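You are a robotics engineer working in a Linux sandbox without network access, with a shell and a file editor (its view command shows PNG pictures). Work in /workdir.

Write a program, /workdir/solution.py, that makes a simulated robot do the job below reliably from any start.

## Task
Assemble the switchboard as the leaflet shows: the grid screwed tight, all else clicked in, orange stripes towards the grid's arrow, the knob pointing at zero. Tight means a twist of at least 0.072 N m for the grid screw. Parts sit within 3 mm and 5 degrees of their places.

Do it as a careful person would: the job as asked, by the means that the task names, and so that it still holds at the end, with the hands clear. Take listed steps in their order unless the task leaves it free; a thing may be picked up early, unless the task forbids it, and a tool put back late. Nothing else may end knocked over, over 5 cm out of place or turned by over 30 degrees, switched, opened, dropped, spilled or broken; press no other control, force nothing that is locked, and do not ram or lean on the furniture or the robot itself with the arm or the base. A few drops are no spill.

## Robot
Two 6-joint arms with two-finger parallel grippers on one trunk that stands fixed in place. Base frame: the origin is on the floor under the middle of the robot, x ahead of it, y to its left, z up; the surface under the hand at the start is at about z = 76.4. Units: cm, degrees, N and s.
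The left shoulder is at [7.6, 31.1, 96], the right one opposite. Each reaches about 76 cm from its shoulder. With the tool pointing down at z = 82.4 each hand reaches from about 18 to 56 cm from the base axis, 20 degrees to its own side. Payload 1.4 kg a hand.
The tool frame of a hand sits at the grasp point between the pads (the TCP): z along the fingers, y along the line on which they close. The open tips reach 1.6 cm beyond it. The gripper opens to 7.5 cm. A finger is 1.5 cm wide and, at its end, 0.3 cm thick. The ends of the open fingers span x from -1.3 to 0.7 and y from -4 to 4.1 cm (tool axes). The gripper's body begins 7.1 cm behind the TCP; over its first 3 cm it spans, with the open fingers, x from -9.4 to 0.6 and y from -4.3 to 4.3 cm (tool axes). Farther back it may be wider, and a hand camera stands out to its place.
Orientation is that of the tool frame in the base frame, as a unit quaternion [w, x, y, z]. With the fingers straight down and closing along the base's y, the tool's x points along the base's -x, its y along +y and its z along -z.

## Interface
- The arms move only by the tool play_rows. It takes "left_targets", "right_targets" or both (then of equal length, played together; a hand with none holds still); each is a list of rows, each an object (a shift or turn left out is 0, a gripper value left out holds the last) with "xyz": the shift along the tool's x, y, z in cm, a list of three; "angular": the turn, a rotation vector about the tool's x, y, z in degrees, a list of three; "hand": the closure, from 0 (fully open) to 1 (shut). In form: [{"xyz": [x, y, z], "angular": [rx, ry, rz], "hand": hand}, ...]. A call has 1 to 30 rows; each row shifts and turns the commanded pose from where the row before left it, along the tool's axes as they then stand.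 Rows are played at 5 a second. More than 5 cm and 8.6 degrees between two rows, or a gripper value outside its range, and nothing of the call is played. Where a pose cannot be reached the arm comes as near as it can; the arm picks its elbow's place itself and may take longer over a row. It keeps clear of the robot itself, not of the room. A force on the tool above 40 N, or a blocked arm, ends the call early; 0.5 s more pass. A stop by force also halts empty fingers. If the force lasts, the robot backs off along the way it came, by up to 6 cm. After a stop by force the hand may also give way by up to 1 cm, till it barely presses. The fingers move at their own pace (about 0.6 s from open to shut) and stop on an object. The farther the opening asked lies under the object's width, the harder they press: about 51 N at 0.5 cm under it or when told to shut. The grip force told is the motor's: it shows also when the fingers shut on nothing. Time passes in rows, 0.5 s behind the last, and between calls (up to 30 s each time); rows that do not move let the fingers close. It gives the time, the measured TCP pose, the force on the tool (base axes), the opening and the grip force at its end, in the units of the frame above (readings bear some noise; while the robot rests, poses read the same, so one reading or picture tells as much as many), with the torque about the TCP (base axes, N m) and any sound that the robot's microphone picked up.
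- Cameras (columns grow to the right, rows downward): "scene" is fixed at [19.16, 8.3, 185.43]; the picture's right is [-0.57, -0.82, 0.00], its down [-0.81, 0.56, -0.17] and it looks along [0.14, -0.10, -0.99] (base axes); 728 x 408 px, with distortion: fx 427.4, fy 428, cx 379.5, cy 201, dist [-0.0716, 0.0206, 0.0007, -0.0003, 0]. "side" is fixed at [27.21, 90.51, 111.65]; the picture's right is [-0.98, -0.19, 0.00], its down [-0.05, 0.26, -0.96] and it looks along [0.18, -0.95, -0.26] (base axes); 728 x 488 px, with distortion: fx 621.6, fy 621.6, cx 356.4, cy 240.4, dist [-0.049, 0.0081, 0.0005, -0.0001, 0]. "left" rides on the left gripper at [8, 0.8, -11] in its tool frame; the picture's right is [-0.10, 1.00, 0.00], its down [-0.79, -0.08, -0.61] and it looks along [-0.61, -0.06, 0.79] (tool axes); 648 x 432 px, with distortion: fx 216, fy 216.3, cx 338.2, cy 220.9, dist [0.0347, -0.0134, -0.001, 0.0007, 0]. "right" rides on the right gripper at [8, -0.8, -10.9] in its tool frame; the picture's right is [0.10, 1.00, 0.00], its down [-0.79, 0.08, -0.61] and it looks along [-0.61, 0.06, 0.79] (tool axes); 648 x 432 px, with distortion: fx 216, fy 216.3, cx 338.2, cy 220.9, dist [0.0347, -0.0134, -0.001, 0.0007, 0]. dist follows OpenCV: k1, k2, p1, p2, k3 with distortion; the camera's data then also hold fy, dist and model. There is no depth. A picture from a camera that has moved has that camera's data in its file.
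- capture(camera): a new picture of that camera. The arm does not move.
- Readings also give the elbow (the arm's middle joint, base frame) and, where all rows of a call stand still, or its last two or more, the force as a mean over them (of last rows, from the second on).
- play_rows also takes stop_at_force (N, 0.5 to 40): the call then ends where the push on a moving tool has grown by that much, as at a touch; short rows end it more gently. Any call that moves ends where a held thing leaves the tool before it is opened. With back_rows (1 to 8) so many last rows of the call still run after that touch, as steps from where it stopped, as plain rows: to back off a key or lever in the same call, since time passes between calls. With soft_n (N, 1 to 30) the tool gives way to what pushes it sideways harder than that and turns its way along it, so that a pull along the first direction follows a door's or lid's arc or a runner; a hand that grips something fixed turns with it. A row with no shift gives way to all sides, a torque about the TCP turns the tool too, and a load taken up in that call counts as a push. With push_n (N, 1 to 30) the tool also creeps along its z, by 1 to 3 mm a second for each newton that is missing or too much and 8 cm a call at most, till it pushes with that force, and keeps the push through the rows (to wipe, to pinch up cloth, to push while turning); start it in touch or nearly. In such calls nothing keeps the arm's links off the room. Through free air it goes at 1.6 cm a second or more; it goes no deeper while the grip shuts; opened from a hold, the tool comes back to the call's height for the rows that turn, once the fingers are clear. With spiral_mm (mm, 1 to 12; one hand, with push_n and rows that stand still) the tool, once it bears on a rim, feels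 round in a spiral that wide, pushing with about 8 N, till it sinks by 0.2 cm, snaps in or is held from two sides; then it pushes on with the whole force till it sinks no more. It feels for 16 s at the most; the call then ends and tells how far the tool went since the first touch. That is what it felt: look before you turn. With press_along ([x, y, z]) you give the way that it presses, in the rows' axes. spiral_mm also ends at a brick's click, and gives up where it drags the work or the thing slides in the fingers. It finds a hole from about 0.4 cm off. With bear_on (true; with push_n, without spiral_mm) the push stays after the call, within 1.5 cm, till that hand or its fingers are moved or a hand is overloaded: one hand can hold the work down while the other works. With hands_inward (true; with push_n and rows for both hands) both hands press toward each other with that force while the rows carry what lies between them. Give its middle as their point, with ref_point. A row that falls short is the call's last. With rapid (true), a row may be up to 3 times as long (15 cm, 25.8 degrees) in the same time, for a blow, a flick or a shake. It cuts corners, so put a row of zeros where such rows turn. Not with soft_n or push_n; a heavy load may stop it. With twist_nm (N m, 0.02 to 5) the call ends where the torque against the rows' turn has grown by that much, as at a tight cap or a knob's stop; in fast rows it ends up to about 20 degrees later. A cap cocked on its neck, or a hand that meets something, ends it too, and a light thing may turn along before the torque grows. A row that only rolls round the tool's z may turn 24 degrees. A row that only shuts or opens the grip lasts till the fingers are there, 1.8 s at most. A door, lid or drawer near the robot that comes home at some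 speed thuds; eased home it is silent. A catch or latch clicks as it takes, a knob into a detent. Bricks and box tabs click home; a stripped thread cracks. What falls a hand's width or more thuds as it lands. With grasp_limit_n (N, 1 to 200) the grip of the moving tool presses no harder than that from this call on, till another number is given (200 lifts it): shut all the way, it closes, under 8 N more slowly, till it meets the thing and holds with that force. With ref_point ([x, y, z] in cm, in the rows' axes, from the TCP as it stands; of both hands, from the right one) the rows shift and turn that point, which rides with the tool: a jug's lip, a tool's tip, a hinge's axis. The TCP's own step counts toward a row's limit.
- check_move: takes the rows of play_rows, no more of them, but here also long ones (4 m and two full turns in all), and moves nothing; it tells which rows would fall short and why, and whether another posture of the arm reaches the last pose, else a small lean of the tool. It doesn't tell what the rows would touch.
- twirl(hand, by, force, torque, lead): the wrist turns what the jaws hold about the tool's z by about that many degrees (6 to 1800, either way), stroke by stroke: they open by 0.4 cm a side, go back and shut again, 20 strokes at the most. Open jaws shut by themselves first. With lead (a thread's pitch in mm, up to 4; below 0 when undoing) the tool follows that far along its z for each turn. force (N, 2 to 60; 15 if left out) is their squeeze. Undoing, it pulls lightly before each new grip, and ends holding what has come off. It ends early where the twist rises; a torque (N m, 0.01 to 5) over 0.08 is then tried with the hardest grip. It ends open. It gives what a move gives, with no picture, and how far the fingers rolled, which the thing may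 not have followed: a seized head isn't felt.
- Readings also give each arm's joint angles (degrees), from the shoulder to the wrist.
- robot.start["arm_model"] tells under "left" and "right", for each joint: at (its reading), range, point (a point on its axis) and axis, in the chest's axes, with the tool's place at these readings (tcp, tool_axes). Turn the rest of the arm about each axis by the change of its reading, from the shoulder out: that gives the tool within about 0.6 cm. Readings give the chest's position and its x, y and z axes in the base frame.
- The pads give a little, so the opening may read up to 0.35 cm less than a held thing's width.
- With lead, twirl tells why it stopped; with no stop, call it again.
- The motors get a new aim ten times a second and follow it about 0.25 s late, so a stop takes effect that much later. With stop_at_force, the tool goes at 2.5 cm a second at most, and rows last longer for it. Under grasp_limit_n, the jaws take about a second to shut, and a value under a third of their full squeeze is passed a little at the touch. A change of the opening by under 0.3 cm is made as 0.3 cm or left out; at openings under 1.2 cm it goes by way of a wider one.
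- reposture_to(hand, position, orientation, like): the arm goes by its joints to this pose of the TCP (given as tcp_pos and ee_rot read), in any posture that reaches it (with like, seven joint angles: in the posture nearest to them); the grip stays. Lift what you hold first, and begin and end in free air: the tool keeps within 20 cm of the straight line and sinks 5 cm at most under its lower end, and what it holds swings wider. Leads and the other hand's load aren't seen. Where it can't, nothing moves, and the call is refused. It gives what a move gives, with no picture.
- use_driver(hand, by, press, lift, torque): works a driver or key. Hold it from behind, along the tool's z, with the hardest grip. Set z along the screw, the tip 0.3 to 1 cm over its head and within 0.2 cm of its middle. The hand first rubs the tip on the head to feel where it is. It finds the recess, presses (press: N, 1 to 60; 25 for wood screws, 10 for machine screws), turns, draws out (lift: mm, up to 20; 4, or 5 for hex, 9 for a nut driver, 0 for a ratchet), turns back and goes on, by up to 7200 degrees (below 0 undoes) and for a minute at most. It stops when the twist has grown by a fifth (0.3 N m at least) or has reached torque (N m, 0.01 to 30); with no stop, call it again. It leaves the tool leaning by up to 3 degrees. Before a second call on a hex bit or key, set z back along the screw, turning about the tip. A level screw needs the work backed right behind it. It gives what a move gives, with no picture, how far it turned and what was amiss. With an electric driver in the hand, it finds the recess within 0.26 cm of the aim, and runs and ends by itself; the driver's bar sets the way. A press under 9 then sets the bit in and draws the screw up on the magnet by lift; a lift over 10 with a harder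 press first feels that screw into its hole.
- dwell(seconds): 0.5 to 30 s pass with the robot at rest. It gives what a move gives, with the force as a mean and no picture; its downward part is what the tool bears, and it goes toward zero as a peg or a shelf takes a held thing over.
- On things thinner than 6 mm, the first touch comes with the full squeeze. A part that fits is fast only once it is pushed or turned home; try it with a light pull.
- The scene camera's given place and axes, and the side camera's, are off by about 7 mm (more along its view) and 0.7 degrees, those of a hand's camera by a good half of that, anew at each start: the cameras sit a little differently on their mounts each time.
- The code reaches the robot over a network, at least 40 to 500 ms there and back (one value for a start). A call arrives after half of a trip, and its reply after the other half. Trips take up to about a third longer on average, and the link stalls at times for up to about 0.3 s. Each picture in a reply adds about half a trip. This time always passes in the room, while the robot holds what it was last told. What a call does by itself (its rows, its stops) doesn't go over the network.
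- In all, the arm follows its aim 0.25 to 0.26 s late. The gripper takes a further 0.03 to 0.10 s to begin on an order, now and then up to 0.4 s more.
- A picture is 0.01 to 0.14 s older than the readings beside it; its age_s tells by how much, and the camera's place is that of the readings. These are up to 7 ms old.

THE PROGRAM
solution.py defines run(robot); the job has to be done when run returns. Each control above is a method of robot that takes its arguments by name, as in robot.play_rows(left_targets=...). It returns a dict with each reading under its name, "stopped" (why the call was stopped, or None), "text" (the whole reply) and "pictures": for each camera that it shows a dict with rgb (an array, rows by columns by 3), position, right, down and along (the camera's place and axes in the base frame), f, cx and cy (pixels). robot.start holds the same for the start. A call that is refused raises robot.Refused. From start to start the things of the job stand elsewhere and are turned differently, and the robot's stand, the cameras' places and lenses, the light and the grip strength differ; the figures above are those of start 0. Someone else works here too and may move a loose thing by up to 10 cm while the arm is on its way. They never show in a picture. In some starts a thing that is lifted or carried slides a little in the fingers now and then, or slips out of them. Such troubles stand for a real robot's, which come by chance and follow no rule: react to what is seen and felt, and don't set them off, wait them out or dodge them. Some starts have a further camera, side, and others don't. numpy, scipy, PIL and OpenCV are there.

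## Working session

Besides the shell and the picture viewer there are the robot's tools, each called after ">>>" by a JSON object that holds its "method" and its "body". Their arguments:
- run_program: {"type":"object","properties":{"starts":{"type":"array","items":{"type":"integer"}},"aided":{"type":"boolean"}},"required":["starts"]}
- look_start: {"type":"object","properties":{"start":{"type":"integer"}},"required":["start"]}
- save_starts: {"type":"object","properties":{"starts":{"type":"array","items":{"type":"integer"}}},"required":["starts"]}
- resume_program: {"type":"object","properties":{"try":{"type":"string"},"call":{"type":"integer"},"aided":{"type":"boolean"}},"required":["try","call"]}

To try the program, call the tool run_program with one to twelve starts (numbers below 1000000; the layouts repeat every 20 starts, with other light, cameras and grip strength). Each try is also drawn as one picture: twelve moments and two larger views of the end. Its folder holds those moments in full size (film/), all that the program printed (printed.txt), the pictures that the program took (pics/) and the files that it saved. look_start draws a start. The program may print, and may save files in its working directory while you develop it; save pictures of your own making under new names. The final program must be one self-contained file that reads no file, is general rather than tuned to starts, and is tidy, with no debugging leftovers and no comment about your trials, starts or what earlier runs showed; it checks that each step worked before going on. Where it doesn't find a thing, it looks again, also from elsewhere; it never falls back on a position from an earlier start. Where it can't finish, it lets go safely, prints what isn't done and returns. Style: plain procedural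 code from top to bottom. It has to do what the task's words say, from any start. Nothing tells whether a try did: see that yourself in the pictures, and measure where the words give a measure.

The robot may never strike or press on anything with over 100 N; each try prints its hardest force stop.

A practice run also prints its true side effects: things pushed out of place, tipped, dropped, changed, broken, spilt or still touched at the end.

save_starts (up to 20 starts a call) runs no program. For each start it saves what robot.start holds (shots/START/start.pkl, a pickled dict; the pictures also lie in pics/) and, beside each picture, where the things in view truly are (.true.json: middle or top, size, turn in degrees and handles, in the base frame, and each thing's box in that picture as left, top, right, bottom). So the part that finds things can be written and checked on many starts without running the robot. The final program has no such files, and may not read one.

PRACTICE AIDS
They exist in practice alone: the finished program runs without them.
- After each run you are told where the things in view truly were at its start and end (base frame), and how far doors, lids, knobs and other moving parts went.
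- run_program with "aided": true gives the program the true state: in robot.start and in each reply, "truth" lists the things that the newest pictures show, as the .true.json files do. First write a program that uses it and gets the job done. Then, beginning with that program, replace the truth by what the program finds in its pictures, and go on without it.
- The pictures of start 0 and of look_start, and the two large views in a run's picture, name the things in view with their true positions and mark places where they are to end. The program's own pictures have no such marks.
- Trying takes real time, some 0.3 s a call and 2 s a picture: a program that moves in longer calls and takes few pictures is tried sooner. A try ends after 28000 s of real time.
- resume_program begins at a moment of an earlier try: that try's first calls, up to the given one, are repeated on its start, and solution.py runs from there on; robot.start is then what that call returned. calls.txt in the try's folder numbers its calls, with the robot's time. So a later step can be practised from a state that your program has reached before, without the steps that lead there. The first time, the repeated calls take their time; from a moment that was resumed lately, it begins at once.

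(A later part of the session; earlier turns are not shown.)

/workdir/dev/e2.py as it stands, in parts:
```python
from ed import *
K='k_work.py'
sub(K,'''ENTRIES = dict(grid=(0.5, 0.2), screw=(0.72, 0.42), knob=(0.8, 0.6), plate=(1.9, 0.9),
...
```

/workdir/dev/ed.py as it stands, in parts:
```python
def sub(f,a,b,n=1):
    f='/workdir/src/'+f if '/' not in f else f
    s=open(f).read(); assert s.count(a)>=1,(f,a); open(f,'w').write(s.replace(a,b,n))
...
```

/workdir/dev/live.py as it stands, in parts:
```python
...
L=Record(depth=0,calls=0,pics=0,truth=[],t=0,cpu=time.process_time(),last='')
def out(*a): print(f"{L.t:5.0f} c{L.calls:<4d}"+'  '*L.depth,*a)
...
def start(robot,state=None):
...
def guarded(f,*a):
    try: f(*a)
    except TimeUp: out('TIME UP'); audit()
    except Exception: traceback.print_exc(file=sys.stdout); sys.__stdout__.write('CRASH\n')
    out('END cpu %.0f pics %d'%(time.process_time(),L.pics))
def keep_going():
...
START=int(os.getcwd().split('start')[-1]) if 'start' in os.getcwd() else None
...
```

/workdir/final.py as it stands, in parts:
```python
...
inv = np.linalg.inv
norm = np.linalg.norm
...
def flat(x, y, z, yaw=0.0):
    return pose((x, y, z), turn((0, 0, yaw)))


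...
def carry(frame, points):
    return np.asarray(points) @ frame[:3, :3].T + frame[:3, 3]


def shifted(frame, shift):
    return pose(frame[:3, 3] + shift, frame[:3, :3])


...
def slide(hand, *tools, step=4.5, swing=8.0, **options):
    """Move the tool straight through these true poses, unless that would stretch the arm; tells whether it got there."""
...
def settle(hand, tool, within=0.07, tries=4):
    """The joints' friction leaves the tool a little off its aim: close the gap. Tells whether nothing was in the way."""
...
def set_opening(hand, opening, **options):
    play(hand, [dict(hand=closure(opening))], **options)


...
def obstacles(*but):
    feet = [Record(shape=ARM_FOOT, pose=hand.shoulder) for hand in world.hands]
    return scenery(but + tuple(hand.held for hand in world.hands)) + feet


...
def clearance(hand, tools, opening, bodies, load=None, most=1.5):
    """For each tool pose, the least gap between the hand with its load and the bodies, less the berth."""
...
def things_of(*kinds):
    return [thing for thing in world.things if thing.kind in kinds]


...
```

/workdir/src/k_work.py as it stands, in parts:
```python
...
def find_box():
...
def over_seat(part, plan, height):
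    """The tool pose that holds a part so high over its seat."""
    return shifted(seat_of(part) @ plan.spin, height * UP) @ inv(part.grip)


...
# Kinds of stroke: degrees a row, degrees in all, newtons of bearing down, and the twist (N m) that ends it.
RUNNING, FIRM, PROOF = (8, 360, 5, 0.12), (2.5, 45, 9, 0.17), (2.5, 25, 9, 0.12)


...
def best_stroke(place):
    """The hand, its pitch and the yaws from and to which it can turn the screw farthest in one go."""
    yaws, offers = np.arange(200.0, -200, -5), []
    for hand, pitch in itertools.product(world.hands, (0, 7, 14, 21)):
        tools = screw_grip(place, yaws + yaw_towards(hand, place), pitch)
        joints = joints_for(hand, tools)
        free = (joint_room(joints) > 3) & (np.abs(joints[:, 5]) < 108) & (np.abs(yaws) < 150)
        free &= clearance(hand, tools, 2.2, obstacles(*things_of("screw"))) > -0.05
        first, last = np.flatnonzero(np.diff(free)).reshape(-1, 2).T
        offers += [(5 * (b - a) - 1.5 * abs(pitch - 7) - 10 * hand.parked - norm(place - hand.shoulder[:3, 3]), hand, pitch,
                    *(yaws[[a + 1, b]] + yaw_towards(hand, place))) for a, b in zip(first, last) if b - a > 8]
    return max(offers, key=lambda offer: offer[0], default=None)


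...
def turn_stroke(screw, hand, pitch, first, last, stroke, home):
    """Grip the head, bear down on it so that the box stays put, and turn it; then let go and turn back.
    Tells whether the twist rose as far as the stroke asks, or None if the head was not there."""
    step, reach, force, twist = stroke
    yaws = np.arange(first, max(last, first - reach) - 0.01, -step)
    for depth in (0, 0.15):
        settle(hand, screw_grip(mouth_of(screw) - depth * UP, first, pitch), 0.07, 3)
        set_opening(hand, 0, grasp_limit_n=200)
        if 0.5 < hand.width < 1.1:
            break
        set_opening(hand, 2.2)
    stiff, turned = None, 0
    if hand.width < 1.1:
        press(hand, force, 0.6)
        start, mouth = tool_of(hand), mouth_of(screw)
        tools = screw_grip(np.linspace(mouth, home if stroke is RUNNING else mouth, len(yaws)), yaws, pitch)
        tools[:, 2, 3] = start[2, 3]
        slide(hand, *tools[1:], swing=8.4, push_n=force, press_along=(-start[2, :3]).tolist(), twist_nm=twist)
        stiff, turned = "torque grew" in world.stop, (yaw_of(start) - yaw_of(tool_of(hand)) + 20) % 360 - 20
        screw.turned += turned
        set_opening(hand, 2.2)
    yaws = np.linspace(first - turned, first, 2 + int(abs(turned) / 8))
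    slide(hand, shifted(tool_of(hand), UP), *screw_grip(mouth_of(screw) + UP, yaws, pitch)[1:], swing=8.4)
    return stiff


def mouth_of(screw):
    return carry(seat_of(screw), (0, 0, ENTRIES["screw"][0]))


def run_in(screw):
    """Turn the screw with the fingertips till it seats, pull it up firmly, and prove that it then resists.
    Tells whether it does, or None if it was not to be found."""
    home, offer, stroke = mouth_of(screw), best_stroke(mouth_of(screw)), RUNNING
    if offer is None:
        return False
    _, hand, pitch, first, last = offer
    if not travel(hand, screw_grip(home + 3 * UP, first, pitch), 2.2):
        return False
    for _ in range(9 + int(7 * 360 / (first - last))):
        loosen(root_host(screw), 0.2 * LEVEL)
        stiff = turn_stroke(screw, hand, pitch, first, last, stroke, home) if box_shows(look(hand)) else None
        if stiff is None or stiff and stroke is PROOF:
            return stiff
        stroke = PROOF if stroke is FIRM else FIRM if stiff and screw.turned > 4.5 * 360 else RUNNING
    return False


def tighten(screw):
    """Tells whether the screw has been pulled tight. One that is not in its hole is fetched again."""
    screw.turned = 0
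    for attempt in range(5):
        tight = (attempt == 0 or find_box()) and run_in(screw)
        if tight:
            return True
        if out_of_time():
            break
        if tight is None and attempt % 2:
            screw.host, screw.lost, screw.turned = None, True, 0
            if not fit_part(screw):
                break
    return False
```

View /workdir/v/t.png

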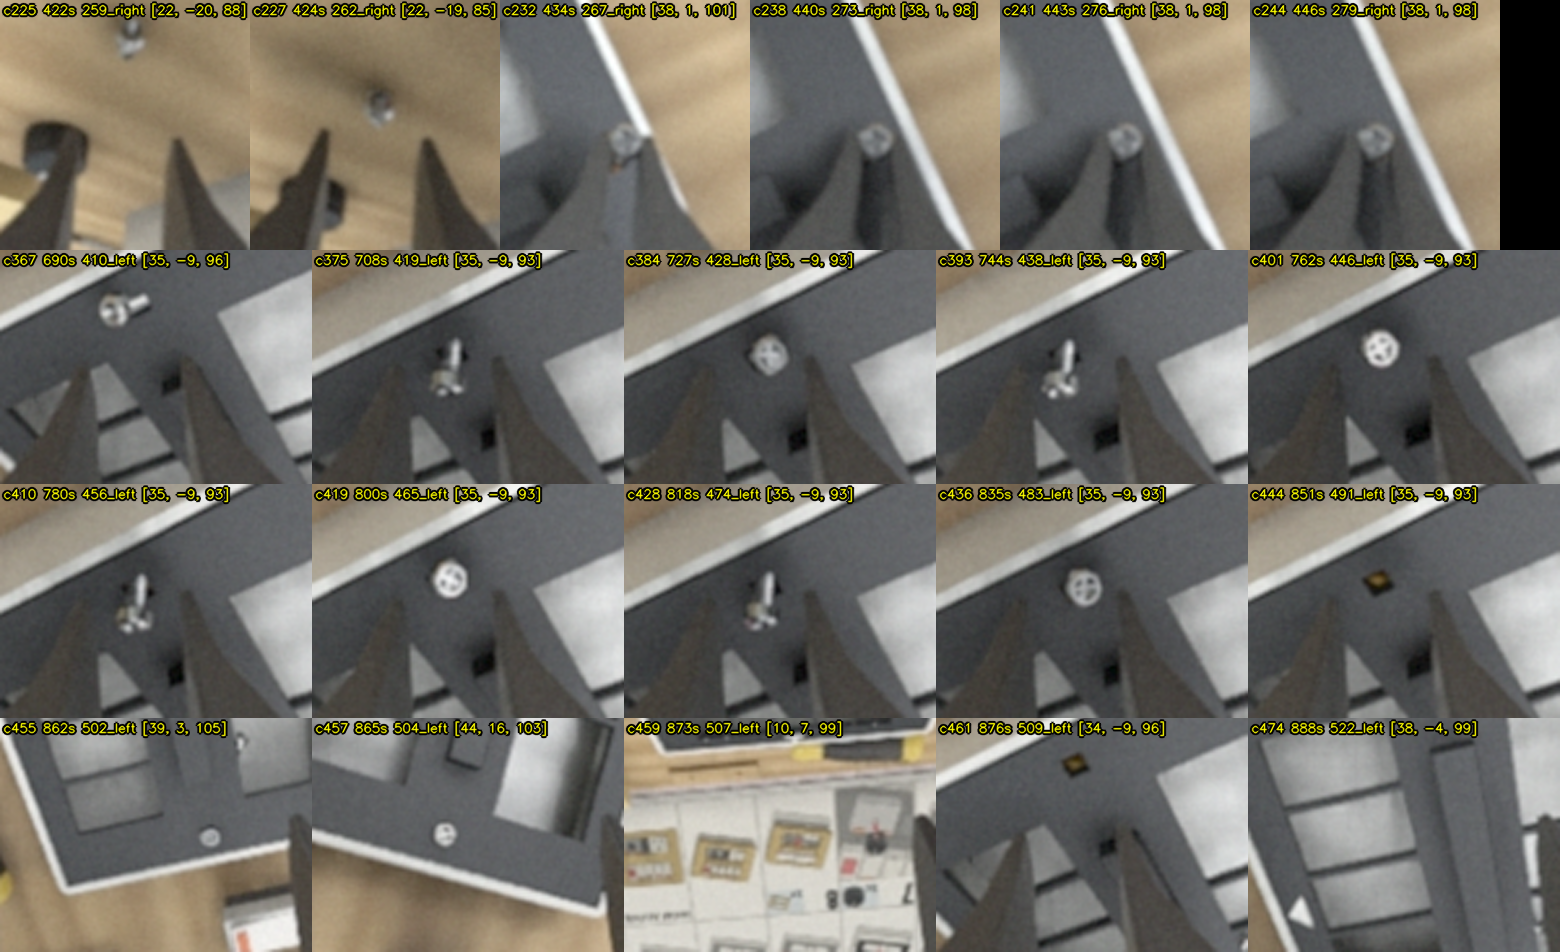

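```bash
cd /workdir; cat src/i_look.py; sed -n '/^# ---.*screw/,$p' src/h_find.py
```

```text
# ---------------------------------------------------------------- looking at things, and looking for them

LEVEL = np.array([1, 1, 0.1, 0.3, 0.3, 6])
SLIDE = np.array([0.8, 0.8, 0, 0, 0, 4])
SEATED = np.array([0.05, 0.05, 0.03, 0.3, 0.3, 0.5])
UNSEATED = np.array([0.12, 0.12, 0.25, 2, 2, 0.8])
SLIP = np.array([0.8, 0.04, 0.5, 1.5, 7, 1.5])
LOOKALIKES = (("rocker", "indicator", "fuse"), ("socket", "regulator"))
FAINT = 0.3
OVERVIEW = ((0, 4), (-2, 27), (-12, -8), (-8, -28), (8, -18))


def things_of(*kinds):
    return [thing for thing in world.things if thing.kind in kinds]


def find_board(views):
    """The pose of the rectangle of the board's size that is the most wood-coloured against its surroundings."""
    x, y = np.meshgrid(np.arange(-5, 95, 0.5), np.arange(-75, 75, 0.5), indexing="ij")
    points, yellows, counts = np.stack([x, y, np.full_like(x, BOARD_Z)], -1), 0, 0.2
    for view in views:
        colour, rays = np.log(sample(view.rgb, project(view, points)) + 6), points - view.pose[:3, 3]
        shown, yellow = in_picture(view, carry(inv(view.pose), points)), colour[..., 1] - colour[..., 2]
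        if len(views) > 1:
            unhidden = cast(view.robot, view.pose[:3, 3], rays.reshape(-1, 3))[0] > 1
            shown &= (unit(rays)[..., 2] < -0.4) & unhidden.reshape(x.shape)
        cloth = np.percentile(yellow[shown], 25) if len(views) == 1 else TONES[2 * PAINT["cloth"], 2]
        yellows, counts = yellows + shown * (np.clip(yellow - cloth, 0, 0.24) - 0.12), counts + shown
    x_near, y_near = np.meshgrid(*[np.arange(-46, 46.1, 0.5)] * 2, indexing="ij")
    best = []
    for yaw in np.arange(-20, 20.1, 0.5):
        along = np.stack([x_near, y_near], -1) @ turn((0, 0, yaw))[:2, :2]
        out = (np.abs(along) - SHAPES["board"].high[:2]).max(-1)
        mask = np.clip(-out, -0.5, 0.5) * np.where(out > -3, out < 2.5, 0.15)
        score = cv2.filter2D(np.float32(yellows / counts), -1, np.float32(mask), borderType=cv2.BORDER_CONSTANT)
        best.append((score.max(), x.ravel()[score.argmax()], y.ravel()[score.argmax()], BOARD_Z, yaw))
    score, *place = max(best)
    return flat(*place) if score > 25 else None


def found_share(view, group):
    """Fit a group of things to the picture: for each the count of edge points and the share of them that was found."""
    return dict(zip(group, zip(*fit_things(view, group)))) if group else {}


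def overall(shares):
    count, share = np.reshape(list(shares), (-1, 2)).T
    return count.sum(), count @ share / max(count.sum(), 1)


def fit_afresh(view, group):
    """Fit a group that shows poorly, as it is and as if it had slid more and more, and keep the best, or none.
    In the fingers a part slides sooner than it tips, and one that shows faintly may well be as it was."""
    memory, outcomes, root = remember(), [], group[0]
    for slack in (0, 0.4, 1, 2.4)[:3 + (root.holder is not None)]:
        restore(memory)
        if root.holder is None:
            loosen(root, slack * (SLIDE if root.kind in ("board", "box") else 0.8 * LEVEL))
        else:
            loosen(root, SLIP * np.repeat((min(slack, 1), slack ** 2 / 6), 3))
        for part in group[1:]:
            loosen(part, 0.12 * slack * LEVEL)
        shares = found_share(view, group)
        outcomes.append((overall(shares.values())[1] - 0.13 * np.sqrt(slack), shares, remember()))
        if outcomes[-1][0] > 0.66:
            break
    score, shares, state = max(outcomes, key=lambda outcome: outcome[0])
    if score <= 0.42:
        restore(memory)
        faint = root.holder is not None and outcomes[0][0] > FAINT
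        return {thing: (count, share * faint) for thing, (count, share) in outcomes[0][1].items()}
    restore(state)
    return shares


def agreement(view, groups):
    """The mean share of edges found, over the groups at rest that show well; None unless there are several."""
    counts = [overall(view.shares[thing] for thing in group) for group in groups if group[0].holder is None]
    shares = [share for count, share in counts if count >= 30]
    return np.mean(shares) if len(shares) > 1 else None


def doubt_arm(view, groups, memory):
    """Where most things show off their places at once, try whether the arm's error has been misjudged instead.

    Returns the state from before the picture, with more doubt of the arm if that explains the picture."""
    before, shares, after = agreement(view, groups), view.shares, remember()
    view.all_off = before is not None and before < 0.5
    for slack in (0.25, 0.6) if view.all_off else ():
        restore(memory)
        world.doubt[view.hand.slot, view.hand.slot] += np.diag((slack * ERROR_DOUBT) ** 2)
        doubtful, view.shares = remember(), found_share(view, list(shares))
        if (agreement(view, groups) or 0) > max(0.6, before + 0.2):
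            return doubtful
    restore(after)
    view.shares = shares
    return memory


def refine(view, ignore=()):
    """Refine all poses by a picture. view.seen and view.missed list what showed as it should, and what did not."""
    things = [thing for thing in scenery(ignore)[:-3]
              if thing.holder in (None, view.hand) and thing.kind not in ("driver", "screw")]
    groups = [[thing for thing in family(root) if thing in things] for root in things if root.host is None]
    for root, *_ in groups:
        loosen(root, 0.015 * LEVEL if root.holder is None else 0.06 * SLIP)
    memory, view.shares = remember(), found_share(view, things)
    memory = doubt_arm(view, groups, memory)
    counts = [overall(view.shares[thing] for thing in group) for group in groups]
    poor = [(count, group) for group, (count, share) in zip(groups, counts) if count >= 8 and share < 0.64
            or any(view.shares[thing][0] > 150 and view.shares[thing][1] < 0.6 for thing in group)]
    if poor:
        restore(memory)
        view.shares.update(found_share(view, [thing for thing in things if not any(thing in group for _, group in poor)]))
    for count, group in sorted(poor, key=lambda each: -each[0]):
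        if count >= 45 or group[0].holder is not None:
            view.shares.update(fit_afresh(view, group))
    view.seen = [thing for thing, (count, share) in view.shares.items() if count >= 8 and share > 0.38]
    view.missed = [thing for thing, (count, share) in view.shares.items() if count >= 30 and share <= 0.38]


def look(hand, ignore=()):
    """Take a picture and refine by it. If all seems off, the arm may still have been settling: look once more."""
    view = take_view(hand)
    memory = remember()
    refine(view, ignore)
    if view.all_off:
        restore(memory)
        play(hand, [{}] * 3)
        view = take_view(hand)
        refine(view, ignore)
    return view


def look_at(point, distance, earlier=(), ignore=()):
    """Bring a camera to where it sees the point, unlike the earlier views if it can, and look."""
    lines, offers = [unit(point - view.pose[:3, 3]) for view in earlier], []
    for hand in world.hands:
        cost, tool = viewpoint(hand, point, distance, lines)
        cost += 0.8 * hand.parked + norm(point - hand.shoulder[:3, 3]) / 12 + 5 * (hand.held is not None)
        offers.append((cost, hand, tool))
    _, hand, tool = min(offers, key=lambda offer: offer[0])
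    if tool is not None:
        travel(hand, tool, None if hand.held else FULL_OPENING)
    view = look(hand, ignore)
    balance(view)
    return view


def whole(thing):
    """A thing and all that sits in it, as one body."""
    parts = family(thing)
    shape = thing.shape if len(parts) == 1 else solid(*[
        piece(carry(inv(thing.pose) @ part.pose, each.corners), list(PAINTS)[each.paint])
        for part in parts for each in part.shape.pieces])
    return Record(kind=thing.kind, shape=shape, thing=thing)


def take_find(thing, offer):
    """Box and plate look the same either way round; they count as facing the way they did."""
    flip = thing.kind in ("box", "plate") and offer.pose[:3, 0] @ thing.pose[:3, 0] < 0
    put(thing, offer.pose @ flat(0, 0, 0, 180 * flip), 0.7 * pose_doubts(offer))
    if thing.kind == "driver":
        thing.shape = offer.shape = DRIVER_WITH_BERTH


def find_in(views, things):
    """Search the pictures for those of the things that are lost, the large ones first."""
    fineness = dict(tones=[STEEL]) if things[0].kind == "screw" else dict(stride=2)
    evidences = [evidence(view, scenery(), **fineness) for view in views]
    for kinds in (["box"], ["grid"], ["plate"], ["driver"], sum(LOOKALIKES, ()), ["knob"], ["screw"]):
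        wanted = [whole(thing) for thing in things if thing.lost and thing.kind in kinds]
        if wanted:
            seeds = [seed for seed in seeds_of(wanted, evidences, len(wanted) + 7)
                     if all(norm(seed[:2] - dud[:2]) > wanted[0].shape.radius for dud in wanted[0].thing.duds)]
            for body, offer in search(wanted, evidences, scenery(), seeds):
                take_find(body.thing, offer)
                explain(evidences, offer)
    return not any(thing.lost and thing.kind != "driver" for thing in things)


def lose(thing):
    for part in family(thing):
        part.lost = True


def seek(things, near=None):
    """Look for things: round a point first, then all over the board, then from close by."""
    board, tiny = world.things[0], things[0].kind == "screw"
    for thing in things:
        lose(thing)
    tours = [([carry(board.pose, (*spot, 0)) for spot in OVERVIEW], 29)] * (not tiny)
    tours += [([carry(board.pose, (x, y, 0)) for y in ys], 20)
              for x, ys in ((14, (10, -6, -22)), (-2, (-30, -14, 2)), (-16, (2, -16, -34)), (6, (20, 34)), (-14, (34, 18)))]
    if near is not None:
        tours = [([near, near], 18 if tiny else 26)] * 2 + tours
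    earlier = []
    for points, distance in tours:
        for point in points:
            earlier.append(look_at(point, distance, earlier if point is near else ()))
        if find_in(earlier[-max(len(points), 4):], things):
            return True
    return False


def inspect(thing):
    """Look at a loose thing closely from two sides and settle how it lies. Tells whether it is there."""
    views, middle, body = [], middle_of(thing), whole(thing)
    for _ in range(2):
        views.append(look_at(middle, 14 + body.shape.radius, views, ignore=family(thing)))
    others, stride = scenery(family(thing)), 1 + (body.shape.radius > 6)
    evidences = [evidence(view, others, window_round(view, middle, body.shape.radius + 2.5), stride) for view in views]
    rivals = [Record(kind=kind, shape=SHAPES[kind]) for kinds in LOOKALIKES if thing.kind in kinds for kind in kinds]
    seeds = [seed for seed in seeds_of([body], evidences, 3 * (thing.kind == "screw")) if norm((seed - middle)[:2]) < 2.8]
    seed = min(seeds, key=lambda seed: norm(seed - middle), default=middle)
    offers = offers_at(seed, rivals or [body], evidences, others, [thing])
    best = max((offer for offer in offers if offer.kind == thing.kind), key=worth, default=None)
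    rival = max(offers, key=lambda offer: offer.total * (1 if offer.kind == thing.kind else 0.93), default=None)
    if rival is not None and rival.kind != thing.kind:
        # Two modules have been taken for each other.
        loose = [other for other in things_of(rival.kind) if other.host is None]
        if len(loose) == 1 and rival.share > 0.6:
            take_find(loose[0], rival)
        return False
    if best is None or best.share < 0.45 and best.total < 1.5 * best.covered:
        return False
    take_find(thing, best)
    return True


def sight(hand, part):
    """Look from where the hand is and refine the poses; tells whether the part shows about where it was thought,
    or is hidden there."""
    world.view = view = look(hand)
    if part.kind != "screw":
        count, share = view.shares.get(part, (np.inf, 0))
        return part in view.seen or count < 8 or part.holder is not None and share > FAINT
    balance(view)
    found = refit_screw(part, view)
    hidden, held = found.covered < 30, part.holder is not None
    if found.share > (0.65 if held else 0.5) and not hidden:
        part.pose, part.grip = found.pose, inv(tool_of(hand)) @ found.pose
    return found.share > 0.25 or hidden or held


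def faces_right(part, view):
    """Whether the picture shows the part's markings where they are thought to be, rather than on another side."""
    balance(view)
    evidences = [evidence(view, scenery([part]), window_round(view, middle_of(part), part.shape.radius + 1))]
    totals = [exact_support(Record(shape=part.shape, pose=part.pose @ flat(0, 0, 0, yaw)), evidences)[0]
              for yaw in (0, *(range(20, 341, 20) if part.kind == "knob" else [180]))]
    return part.kind not in VARIANTS or totals[0] > max(totals[1:]) - 10


def learn_arm(hand, point):
    """Learn how a hand's camera sits, and from pictures of the box near the point how its arm is off."""
    board, box = world.things[:2]
    views = []
    for distance in (25, 22, 24, 20, 26, 23):
        _, tool = viewpoint(hand, point, distance, [unit(point - view.pose[:3, 3]) for view in views])
        if tool is None or not travel(hand, tool, FULL_OPENING):
            continue
        hand.calibrated = hand.calibrated or calibrate_camera(hand)
        if box.lost:
            view = take_view(hand)
            balance(view)
            if find_in([view], [box]):
                put(box, flat(*box.pose[:2, 3], BOARD_Z, yaw_of(box.pose)), (2.5, 2.5, 0.02, 0.05, 0.05, 4))
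                fit_things(view, [box])
        views.append(look(hand, [board]))
        if sum(box in view.seen for view in views) >= 3 and hand.calibrated:
            return True
    return False


def get_ready():
    """Find the board and the box, and get to know both arms. Tells whether that has worked."""
    for hand in world.hands:
        park(hand)
    frame = find_board([make_view(world.robot.capture(camera="scene")["pictures"]["scene"])])
    for hand in world.hands:
        if frame is None:
            travel(hand, pointing((42, 0.3 * hand.shoulder[1, 3], 112), 0, -15), FULL_OPENING)
            frame = find_board([take_view(hand)])
    if frame is None:
        return False
    board, point = add_thing("board", frame, np.zeros(6)), carry(frame, (-5, 0, 0))
    for kind in ("box", "grid", "plate", "driver", "knob", "screw", "screw") + 3 * ("rocker",) + sum(LOOKALIKES, ()):
        add_thing(kind, frame, np.zeros(6)).lost = True
    for hand in sorted(world.hands, key=lambda hand: norm(hand.shoulder[:3, 3] - point)):
        if not learn_arm(hand, point) and not (find_box() and learn_arm(hand, middle_of(world.things[1]))):
            return False
    frame = find_board([look_at(carry(frame, (0, y, 0)), 29, ignore=[board]) for y in (-27, 0, 27)])
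    put(board, board.pose if frame is None else frame, (0.6, 0.6, 0.01, 0.03, 0.03, 0.6))
    return True
```

```bash
cd /workdir; sed -n 60,200p dev/live.py | cut -c1-260; cat dev/solution_dev.py; grep -h -A14 "TIGHTEN$" runs/053_start62/log.txt | head -24 | cut -c1-200
```

```text
def dump_view(v):
    ok,jpg=cv2.imencode('.png',np.asarray(L.pic['rgb'])[...,::-1])
    pickle.dump(dict(png=jpg,pic={k:x for k,x in L.pic.items() if k!='rgb'},pose=v.pose,hand=v.hand.name,tool=tool_of(v.hand),width=v.hand.width,joints=[h.joints for h in world.hands],
        things=[(t.kind,t.pose,t.lost) for t in world.things],before=L.before,shares=[(t.kind,t.holder is not None,*x) for t,x in v.shares.items()],truth=L.truth),open(f'p{L.pics:03d}.pk','wb'))
def b_look(v,ignore=()):
    L.before=pickle.dumps(dict(world={k:x for k,x in world.__dict__.items() if k not in('robot','reply','view','things')},things=[{k:x for k,x in t.__dict__.items() if k in('kind','pose','slot','grip','lost')}|dict(host=t.host and world.things.index(t.host),ho
def a_look(r,v,ignore=()):
    dump_view(v)
    out(f'. p{L.pics}',v.hand.name[0],' '.join(f'{t.kind[:3]}:{n}/{s:.1f}' for t,(n,s) in v.shares.items() if t.holder or (n>=30 and s<.45)),*(['MISSED',*map(nm,v.missed)] if v.missed else []),'ALL OFF'*int(v.all_off))
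def a_afresh(r,v,g):
    d=twist_between(L.was,g[0].pose,g[0].shape.middle)
    if norm(d[:3])>.15 or norm(d[3:])>1.5: out('afresh',g[0].kind,d,'%d/%.2f'%overall(r.values()))
def a_plan(p,part,*a):
    if p is None: return out('plan NONE')
    out('plan',p.hand.name,'HOME' if p.home else 'stage',f'cost {p.cost:.1f} tilt {angle_between((part.pose@p.grip)[:3,2],-UP):.0f} hold {angle_between(p.hold[:3,2],-UP):.0f} w{p.width:.1f} open {p.opening:.1f} pad',carry(p.hold,p.centre)[[0,2]],'lean %.0f'%an
def hook():
    wrapf('refine',before=b_look,after=a_look,nest=False); wrapf('fit_afresh',before=lambda v,g:setattr(L,'was',g[0].pose),after=a_afresh,nest=False)
    wrapf('calibrate_camera',after=lambda r,h:out('calibrate',h.name,r),nest=False)
    wrapf('get_ready',after=lambda r:(out('ready',r,where(world.things[0]),where(world.things[1]),*[f'{h.error[:6]} {h.error[6:12]}' for h in world.hands]),save('ready')))
    wrapf('seek',before=lambda t,near=None:out('seek',*map(nm,t)),after=lambda r,t,near=None:(out('seek ->',r),[out('  ',where(x),truth_of(x)) for x in t]))
    wrapf('inspect',after=lambda r,t:out('inspect',r,where(t),truth_of(t)))
    wrapf('plan_move',after=a_plan)
    wrapf('take',before=lambda t,p:setattr(L,'planned',t.pose),after=lambda r,t,p:out('take',r,'w',p.hand.width,'g',world.reply[p.hand.name+'_grip_force'],*(['slip',twist_between(p.hold,t.grip,p.centre),truth_of(t)] if t.holder else ['moved',twist_between(L.pl
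    wrapf('slide',after=lambda r,h,*a,**k:r or 'twist_nm' in k or out('slide FAILED',h.name,'room %.0f'%joint_room(joints_for(h,a[-1])),'F',h.force.round()),nest=False)
    wrapf('settle',after=lambda r,h,*a,**k:r or out('settle FAILED','F',h.force.round()),nest=False)
    wrapf('sight',after=lambda r,h,t:r or out('sight FAILED',t.kind,world.view.shares.get(t)),nest=False)
    wrapf('set_down',after=lambda r,t,*a:out('set_down',where(t)))
    wrapf('line_up',after=lambda r,t,p:out('line_up',r,'off',twist_between(seat_of(t)@p.spin,t.pose),truth_of(t)))
    def b_any(h,*a): L.tool=tool_of(h); L.lev=env.wrist_levers(h.joints)[3:].round(); L.c0=L.calls; L.k0=world.clicks
    def moved(h): d=twist_between(L.tool,tool_of(h),(0,0,1.3)); return 'lev %s drift %.2f bend %.1f F %.0f'%(L.lev,norm(d[:2]),norm(d[3:]),h.force[2])+(' h %.2f'%env.height_over_seat(h.held,Record(hand=h)) if h.held else ' dz %.2f'%d[2])
    wrapf('press',before=b_any,after=lambda r,h,f,*a,**k:(h.held or not 0.5<h.width<1.1) and out('press',f,moved(h)),nest=False)
    wrapf('bear_down',before=b_any,after=lambda r,h,c:out('bear','CLICK' if world.clicks>L.k0 else 'no','calls',L.calls-L.c0,moved(h)),nest=False)
    def screw_truth(tag):
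        B=[x for x in L.truth if x['name']=='surface box']; T=[x for x in L.truth if x['name']=='grid screw']; s=L.__dict__.get('screw')
        if not B or not T or s is None: return
        G=flat(*B[0]['centre'][:2],0,B[0]['yaw']+90); w=np.r_[s.seat[:2,3],80.5]; c=min(T,key=lambda x:norm(carry(inv(G),x['centre'])-w)); out('ST',tag,carry(inv(G),c['centre'])-w,c['tilt']); s.bad=c['tilt']>8
    wrapf('lower_in',after=lambda r,s,p:s.kind=='screw' and (setattr(L,'screw',s),screw_truth('pressed')),nest=False)
    wrapf('let_go',after=lambda r,h,o:(screw_truth('risen'),setattr(L,'screw',None)),nest=False)
    wrapf('put_home',after=lambda r,t,p:out('put_home',r,'off',twist_between(seat_of(t),t.pose),truth_of(t)))
    wrapf('refit_screw',after=lambda r,s,*a:out('refit %.2f cov %.0f'%(r.share,r.covered),twist_between(s.pose,r.pose,(0,0,1.4))),nest=False)
    wrapf('fit_part',before=lambda t:(save('%02d%s'%(L.calls,t.kind)),out('FIT',t.kind)),after=lambda r,t:out('FIT',t.kind,'->',r,'cpu %.0f'%time.process_time()))
    wrapf('tighten',before=lambda t:(save('%02dtighten'%L.calls),out('TIGHTEN')),after=lambda r,t:out('TIGHTEN ->',r,where(world.things[1]),truth_of(t)))
    wrapf('turn_stroke',after=lambda r,s,h,*a:(r is not False or a[3] is not env.RUNNING) and out('turned',a[3],r,'total %.0f'%s.turned,*[(x['centre'][2],x['yaw']) for x in L.truth if x['name'] in('surface box','grid screw')]),nest=False)
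    wrapf('off_seat',after=lambda r,t:out('off_seat %.2f %.1f'%r,truth_of(t)))
    wrapf('click_in',after=lambda r,t,h:out('click_in',r,truth_of(t)))
    old=env.exact_support; L.es=[]
    def es(*a): r=old(*a); L.es.append(r[0]); return r
    env.exact_support=es
    wrapf('faces_right',before=lambda *a:L.es.clear(),after=lambda r,t,v:t.kind in VARIANTS and (not r or L.es[0]-max(L.es[1:])<150) and out('faces',r,'%.0f vs %.0f'%(L.es[0],max(L.es[1:]))),nest=False)
    wrapf('assemble',after=lambda r:(out('RESULT',r),hasattr(world.things[2],'seat') and audit()),nest=False)
    wrapf('best_stroke',after=lambda r,p:out('stroke',*([r[1].name,*np.round(r[2:])] if r else ['NONE'])))
    wrapf('feel_tip',after=lambda r,t,p:out('felt',truth_of(t)))
    wrapf('set_opening',after=lambda r,h,o,**k:screw_truth('opened'),nest=False)
    wrapf('stand_up',after=lambda r,s,p:(out('stood',p.hand.width,'tilt %.1f'%angle_between(s.pose[:3,2],UP)),screw_truth('stood')),nest=False)
    wrapf('travel',after=lambda r,h,*a:r or out('travel FAILED',h.name),nest=False)
env.MOST_FAILURES=5
def start(robot,state=None):
    sys.stdout=open('log.txt','w',buffering=1); hook(); spy=Spy(robot); L.truth=robot.start.get('truth',[])
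    if state:
        d=pickle.load(open(state,'rb')); world.__dict__.update(d['world']); world.robot=spy; L.calls,L.pics=d['calls'],d['pics']
        for t in world.things: t.shape=SHAPES[t.kind]; t.duds=[]; t.misses=[]; t.favour=np.zeros(3)
        for h in world.hands: h.aim=None; h.wide=False
        if not hasattr(world.hands[0],'sightings'):
            for h in world.hands: h.sightings=[]
            for f in sorted(glob.glob(os.path.dirname(state)+'/p*.pk'))[:L.pics]:
                p=pickle.load(open(f,'rb')); k=int(p['hand']=='right'); h=pickle.loads(p['before'])['world']['hands'][k]; world.hands[k].sightings.append((h.read,h.read@h.mounts[-1]))
            for h in world.hands:
                m,h.bias=reckoned_mount(h); h.error[17:20]*=0; h.last_read=None
                h.mount=m@inv(mean_pose(h.mounts))@h.mount if 0 else h.mount
        note(robot.start if 'left_tcp_pos' in robot.start else spy.dwell(seconds=.5))
    return spy
def guarded(f,*a):
    try: f(*a)
    except TimeUp: out('TIME UP'); audit()
    except Exception: traceback.print_exc(file=sys.stdout); sys.__stdout__.write('CRASH\n')
    out('END cpu %.0f pics %d'%(time.process_time(),L.pics))
def keep_going():
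    f,t=env.fit_part,env.tighten
    def safe(g,p):
        try: g(p)
        except Exception:
            traceback.print_exc(file=sys.stdout); sys.__stdout__.write('CRASH\n')
            for h in world.hands:
                if h.held: env.let_go(h,3)
        return True
    env.fit_part=lambda p: safe(f,p) and (p.kind!='grid' or p.host is not None); env.tighten=lambda s: s.host is None or safe(t,s)
def full(robot,tight=True):
    spy=start(robot)
    if not tight: env.tighten=lambda s:True
    keep_going(); guarded(env.run,spy)
def rest(robot,state):
    """resume from a '<call><kind>.state' and do all that is left"""
    spy=start(robot,state); keep_going()
    def go():
        S=things_of('screw'); order=[things_of('grid')[0],*S,*sorted(things_of('rocker'),key=lambda p:-p.seat[1,3]),*[things_of(k)[0] for k in('fuse','indicator','socket','regulator','knob','plate')]]
        for p in order:
            if p.host is None: env.fit_part(p)
            if p is S[1] and 'rocker' not in state and ('screw' in state or 'grid' in state or 'tighten' in state): [env.tighten(s) for s in S]
        for h in world.hands: env.park(h)
        env.look_at(middle_of(world.things[1]),24); audit()
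    guarded(go)
def peek(s):
    V=[]
    for _ in range(2): V.append(env.look_at(env.mouth_of(s),15,V))
    out('PEEK',L.pics,getattr(s,'bad',None))
def some(robot,kinds):
    """only one part of each of these kinds (a kind may repeat)"""
    spy=start(robot); keep_going(); f=env.fit_part; kinds=list(kinds); env.tighten=lambda s:True
    def g(p):
        if p.kind not in kinds: return True
        kinds.remove(p.kind); return f(p)
    env.fit_part=g; guarded(env.run,spy)
START=int(os.getcwd().split('start')[-1]) if 'start' in os.getcwd() else None
def one(robot,state,kind):
    spy=start(robot,state)
    guarded(lambda:env.fit_part(next(t for t in things_of(kind) if t.host is None)))
import sys; sys.path.insert(0,'/workdir/dev')
from live import *
def run(robot): full(robot)
  290 c157  TIGHTEN
  290 c157    stroke right 7.0 149.0 -66.0
  293 c159    . p53 r  
  315 c168    . p54 r  
  336 c176    . p55 r  
  358 c184    . p56 r  
  379 c192    . p57 r  
  402 c201    . p58 r  
  423 c208    . p59 r  
  446 c217    . p60 r  
  465 c226    . p61 r  
  484 c233    . p62 r  
  504 c242    . p63 r  
  518 c250    turned (8, 360, 5, 0.12) True total 2167 (79.1, -90.0) (81.0, -111.0) (80.5, -94.0)
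  518 c251    . p64 r  
--
  538 c268  TIGHTEN
  538 c268    stroke right 7.0 131.0 -89.0
  541 c270    . p66 r  
  562 c278    . p67 r  
  582 c285    . p68 r  
  604 c294    . p69 r  
  624 c303    . p70 r  
  646 c312    . p71 r  
```

```bash
cd /workdir; ./fn slide settle set_opening refit_screw grid_shape screw_lean | cut -c1-170; grep -h "  stroke " runs/053_start*/log.txt | awk '{print $4,$5,$6,$7,$6-$7}' | tr '\n' ';'; echo; grep -h "ST risen" runs/053_start*/log.txt runs/052_start*/log.txt | awk '{print $NF}' | tr '\n' ' '
```

```text
def slide(hand, *tools, step=4.5, swing=8.0, **options):
    """Move the tool straight through these true poses, unless that would stretch the arm; tells whether it got there."""
    way = [tool_of(hand)]
    for tool in tools:
        way += between(way[-1], tool, step, swing)
    joints, world.stop = joints_for(hand, way[1:]), ""
    if joint_room(joints[-1]) < min(-2, joint_room(hand.joints) - 0.5):
        return False
    return play(hand, rows_through(hand, joints), **options)

def settle(hand, tool, within=0.07, tries=4):
    """The joints' friction leaves the tool a little off its aim: close the gap. Tells whether nothing was in the way."""
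    for _ in range(tries):
        miss = twist_between(tool_of(hand), tool)
        if norm(miss[:3] * (1, 1, 0.7)) < within and norm(miss[3:]) < 8 * within:
            break
        if not slide(hand, tool) or norm(hand.force) > 22:
            return False
    return True

def set_opening(hand, opening, **options):
    play(hand, [dict(hand=closure(opening))], **options)

def refit_screw(screw, view):
    """The screw as one more picture shows it. In the fingers it may have slid and tipped."""
    head, middle = carry(screw.pose, (0, 0, 1.4)), middle_of(screw)
    patches = grey_patches(middle, [evidence(view, scenery([screw]), window_round(view, middle, 2.4))], 0.55)
    held, tip_shows = screw.holder is not None, angle_between(screw.pose[:3, 2], view.pose[:3, 3] - head) > 20
    axes = np.diag((0.09, 0.09, 0.07, 1, 1, 4 * tip_shows))
    if held:
        axes = both_axes(tool_of(screw.holder)) * (0.1, 0.02, 0.1, 2 * tip_shows, 4 * tip_shows, 0.5 * tip_shows)

    def frames_of(states):
        twists = states @ axes.T
        spins = Rotation.from_rotvec(np.radians(twists[:, 3:])).as_matrix()
        return poses(head + twists[:, :3] + spins @ (middle - head), spins @ screw.pose[:3, :3])

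    starts = lattice((0, -3, 3), [0], [0], [0], (0, -2, 2), [0])[:9 if held else 1]
    return min((fit_screw(frames_of, start, patches, 0.015, 0.075 * held) for start in starts), key=lambda each: each.cost)

def grid_shape():
    top = 0.52
    pieces = [slab(1.86, 6.4, 0, top, "black"), slab(0.65, 5.0, top, 1.28, "black"),
              prism([(6.38, 0.75), (6.38, -0.75), (7.15, 0)], top, top + 0.02, "white")]
    for s in (-1, 1):
        pieces += [rounded_bar(7.3, s * 8.135, s * 8.9, 0.4, top, "black"),
                   block(s * 5.94, s * 7.3, -6.4, 6.4, 0, top, "black"),
                   block(-7.3, 7.3, s * 6.4, s * 7.465, 0, top, "black"),
                   block(0.335, 7.3, s * 7.465, s * 8.135, 0, top, "black"),
                   block(-7.3, -0.335, s * 7.465, s * 8.135, 0, top, "black")]
    for row, y in ((1, -3.9), (1, -1.3), (1, 1.3), (1, 3.9), (-1, -1.3), (-1, 1.3)):
        pieces.append(block(row * 1.86, row * 5.94, y - 0.1, y + 0.1, 0, top, "black"))
    return solid(*pieces)

def screw_lean(tool):
    """The corner of a leaning fingertip may meet the grid before the screw meets its thread. Returns the turn by
    which the screw had better go in aslant, and a cost."""
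    leans = poses(np.zeros(3), turns(1, np.arange(-8, 9, 2)))
    corners = (leans @ tool)[:, 2] @ np.array([(-0.85, 0, 1.62, 1), (0.7, 0, 1.62, 1)]).T
    costs = 13 * np.maximum(0.92 - corners.min(1), 0) + 0.06 * np.abs(np.arange(-8, 9, 2))
    return leans[costs.argmin()], costs.min()

left 7.0 89.0 -131.0 220;left 7.0 73.0 -142.0 215;right 7.0 149.0 -66.0 215;right 7.0 131.0 -89.0 220;left 7.0 76.0 -144.0 220;left 7.0 62.0 -158.0 220;left 7.0 83.0 -137.0 220;left 7.0 59.0 -156.0 215;right 7.0 151.0 -69.0 220;right 7.0 131.0 -89.0 220;right 7.0 147.0 -68.0 215;right 7.0 125.0 -90.0 215;right 7.0 152.0 -68.0 220;right 7.0 131.0 -89.0 220;right 7.0 156.0 -64.0 220;right 7.0 139.0 -81.0 220;left 7.0 73.0 -142.0 215;left 7.0 55.0 -160.0 215;right 7.0 157.0 -58.0 215;right 7.0 139.0 -81.0 220;right 7.0 157.0 -63.0 220;right 7.0 138.0 -82.0 220;left 7.0 81.0 -139.0 220;left 7.0 61.0 -154.0 215;
0 0 0 0 0 78 0 0 0 24 0 0 0 0 0 42 0 0 0 0 0 0 0 0 0 
```

```bash
cd /workdir/dev; cat > /tmp/e.py <<'EOF'
from ed import *
sub('k_work.py','''RUNNING, FIRM, PROOF = (8, 360, 5, 0.12), (2.5, 45, 9, 0.17), (2.5, 25, 9, 0.12)
''','''QUARTER, RUNNING, FIRM, PROOF = (7.5, 90, 5, 0.12), (8, 360, 5, 0.12), (2.5, 45, 9, 0.17), (2.5, 25, 9, 0.12)

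# The opening with which the fingers come down round a screw's head, even where it leans.
HEAD_OPENING = 3.0
''')
sub('k_work.py','clearance(hand, tools, 2.2, obstacles(*things_of("screw")))','clearance(hand, tools, HEAD_OPENING, obstacles(*things_of("screw")))')
sub('k_work.py','''            break
        set_opening(hand, 2.2)
''','''            break
        set_opening(hand, HEAD_OPENING)
''')
sub('k_work.py','''        screw.turned += turned
        set_opening(hand, 2.2)
''','''        screw.turned += turned
        set_opening(hand, HEAD_OPENING)
''')
sub('k_work.py','''    """Turn the screw with the fingertips till it seats, pull it up firmly, and prove that it then resists.
    Tells whether it does, or None if it was not to be found."""
    home, offer, stroke = mouth_of(screw), best_stroke(mouth_of(screw)), RUNNING''','''    """Turn the screw with the fingertips till it seats, pull it up firmly, and prove that it then resists.
    A pinch only takes out the lean towards a finger, so some strokes are quarter turns: these stand up a screw
    that has missed its thread. Tells whether it resists, or None if it was not to be found."""
    home, offer, stroke = mouth_of(screw), best_stroke(mouth_of(screw)), QUARTER''')
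sub('k_work.py','first, pitch), 2.2):','first, pitch), HEAD_OPENING):')
sub('k_work.py','''    for _ in range(9 + int(7 * 360 / (first - last))):''','''    for index in range(13 + int(7 * 360 / (first - last))):''')
sub('k_work.py','''        stroke = PROOF if stroke is FIRM else FIRM if stiff and screw.turned > 4.5 * 360 else RUNNING
''','''        onward = QUARTER if index == 0 or index % 4 == 3 else RUNNING
        stroke = PROOF if stroke is FIRM else FIRM if stiff and screw.turned > 4.5 * 360 else onward
''')
sub('k_work.py','''    for attempt in range(5):
        tight = (attempt == 0 or find_box()) and run_in(screw)
''','''    for attempt in range(7):
        turned = screw.turned
        tight = (attempt == 0 or find_box()) and run_in(screw)
''')
sub('k_work.py','if tight is None and attempt % 2:','if tight is None and attempt > 0 and screw.turned == turned:')
EOF
PYTHONPATH=. python3 /tmp/e.py
cat >> live.py <<'EOF'
def leaning(robot,strokes=5):
    """screws are let go askew on purpose; only a few strokes each"""
    spy=start(robot); keep_going(); f=env.fit_part; rng=np.random.default_rng(START)
    env.fit_part=lambda p: f(p) if p.kind in('grid','screw') else True
    low,stand,ts=env.lower_in,env.stand_up,env.turn_stroke
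    def lower(part,plan):
        if part.kind!='screw': return low(part,plan)
        h=plan.hand; L.screw=part; a=rng.uniform(0,6.283); d=np.array([np.cos(a),np.sin(a),0])
        env.settle(h,env.over_seat(part,plan,0.95),.05,3); env.slide(h,env.over_seat(part,plan,0.42),step=.2); env.settle(h,env.over_seat(part,plan,0.42),.05,2)
        env.slide(h,shifted(env.over_seat(part,plan,0.42),.2*d),step=.1); return True
    env.lower_in=lower; env.stand_up=lambda s,p:None
    class Enough(Exception): pass
    def state(tag,s):
        B=[x for x in L.truth if x['name']=='surface box']; T=[x for x in L.truth if x['name']=='grid screw']
        if not B or not T: return out('LEAN',tag,'unseen')
        G=flat(*B[0]['centre'][:2],0,B[0]['yaw']+90); w=np.r_[s.seat[:2,3],80.5]; c=min(T,key=lambda x:norm(carry(inv(G),x['centre'])-w))
        out('LEAN',tag,'p%d'%L.pics,carry(inv(G),c['centre'])-w,c['tilt'],'box',B[0]['centre'][:2],B[0]['yaw'])
    def stroke(s,h,*a):
        state(s.n,s); s.n+=1
        if s.n>strokes: raise Enough
        r=ts(s,h,*a); out('   stroke',a[3][1],r,'%.0f'%s.turned); return r
    env.turn_stroke=stroke
    def tight(s):
        s.n=0; s.turned=0
        try:
            for k in range(2): out('run_in ->',(k==0 or env.find_box()) and env.run_in(s))
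        except Enough: pass
        return True
    env.tighten=tight; guarded(env.run,spy)
EOF
python3 build.py; python3 lint.py ../final.py; cd ..; cat > solution.py <<'EOF'
import sys; sys.path.insert(0,'/workdir/dev')
from live import *
def run(robot): leaning(robot)
EOF
cd /tmp && python3 -c "
import sys; sys.path.insert(0,'/workdir/dev')
from live import *
print(env.QUARTER, np.arange(100, max(-100,100-90)-.01,-7.5)[-1])"
```

```text
unused: []
fields never read: []
twice: set()
long lines: []
(7.5, 90, 5, 0.12) 10.0
```

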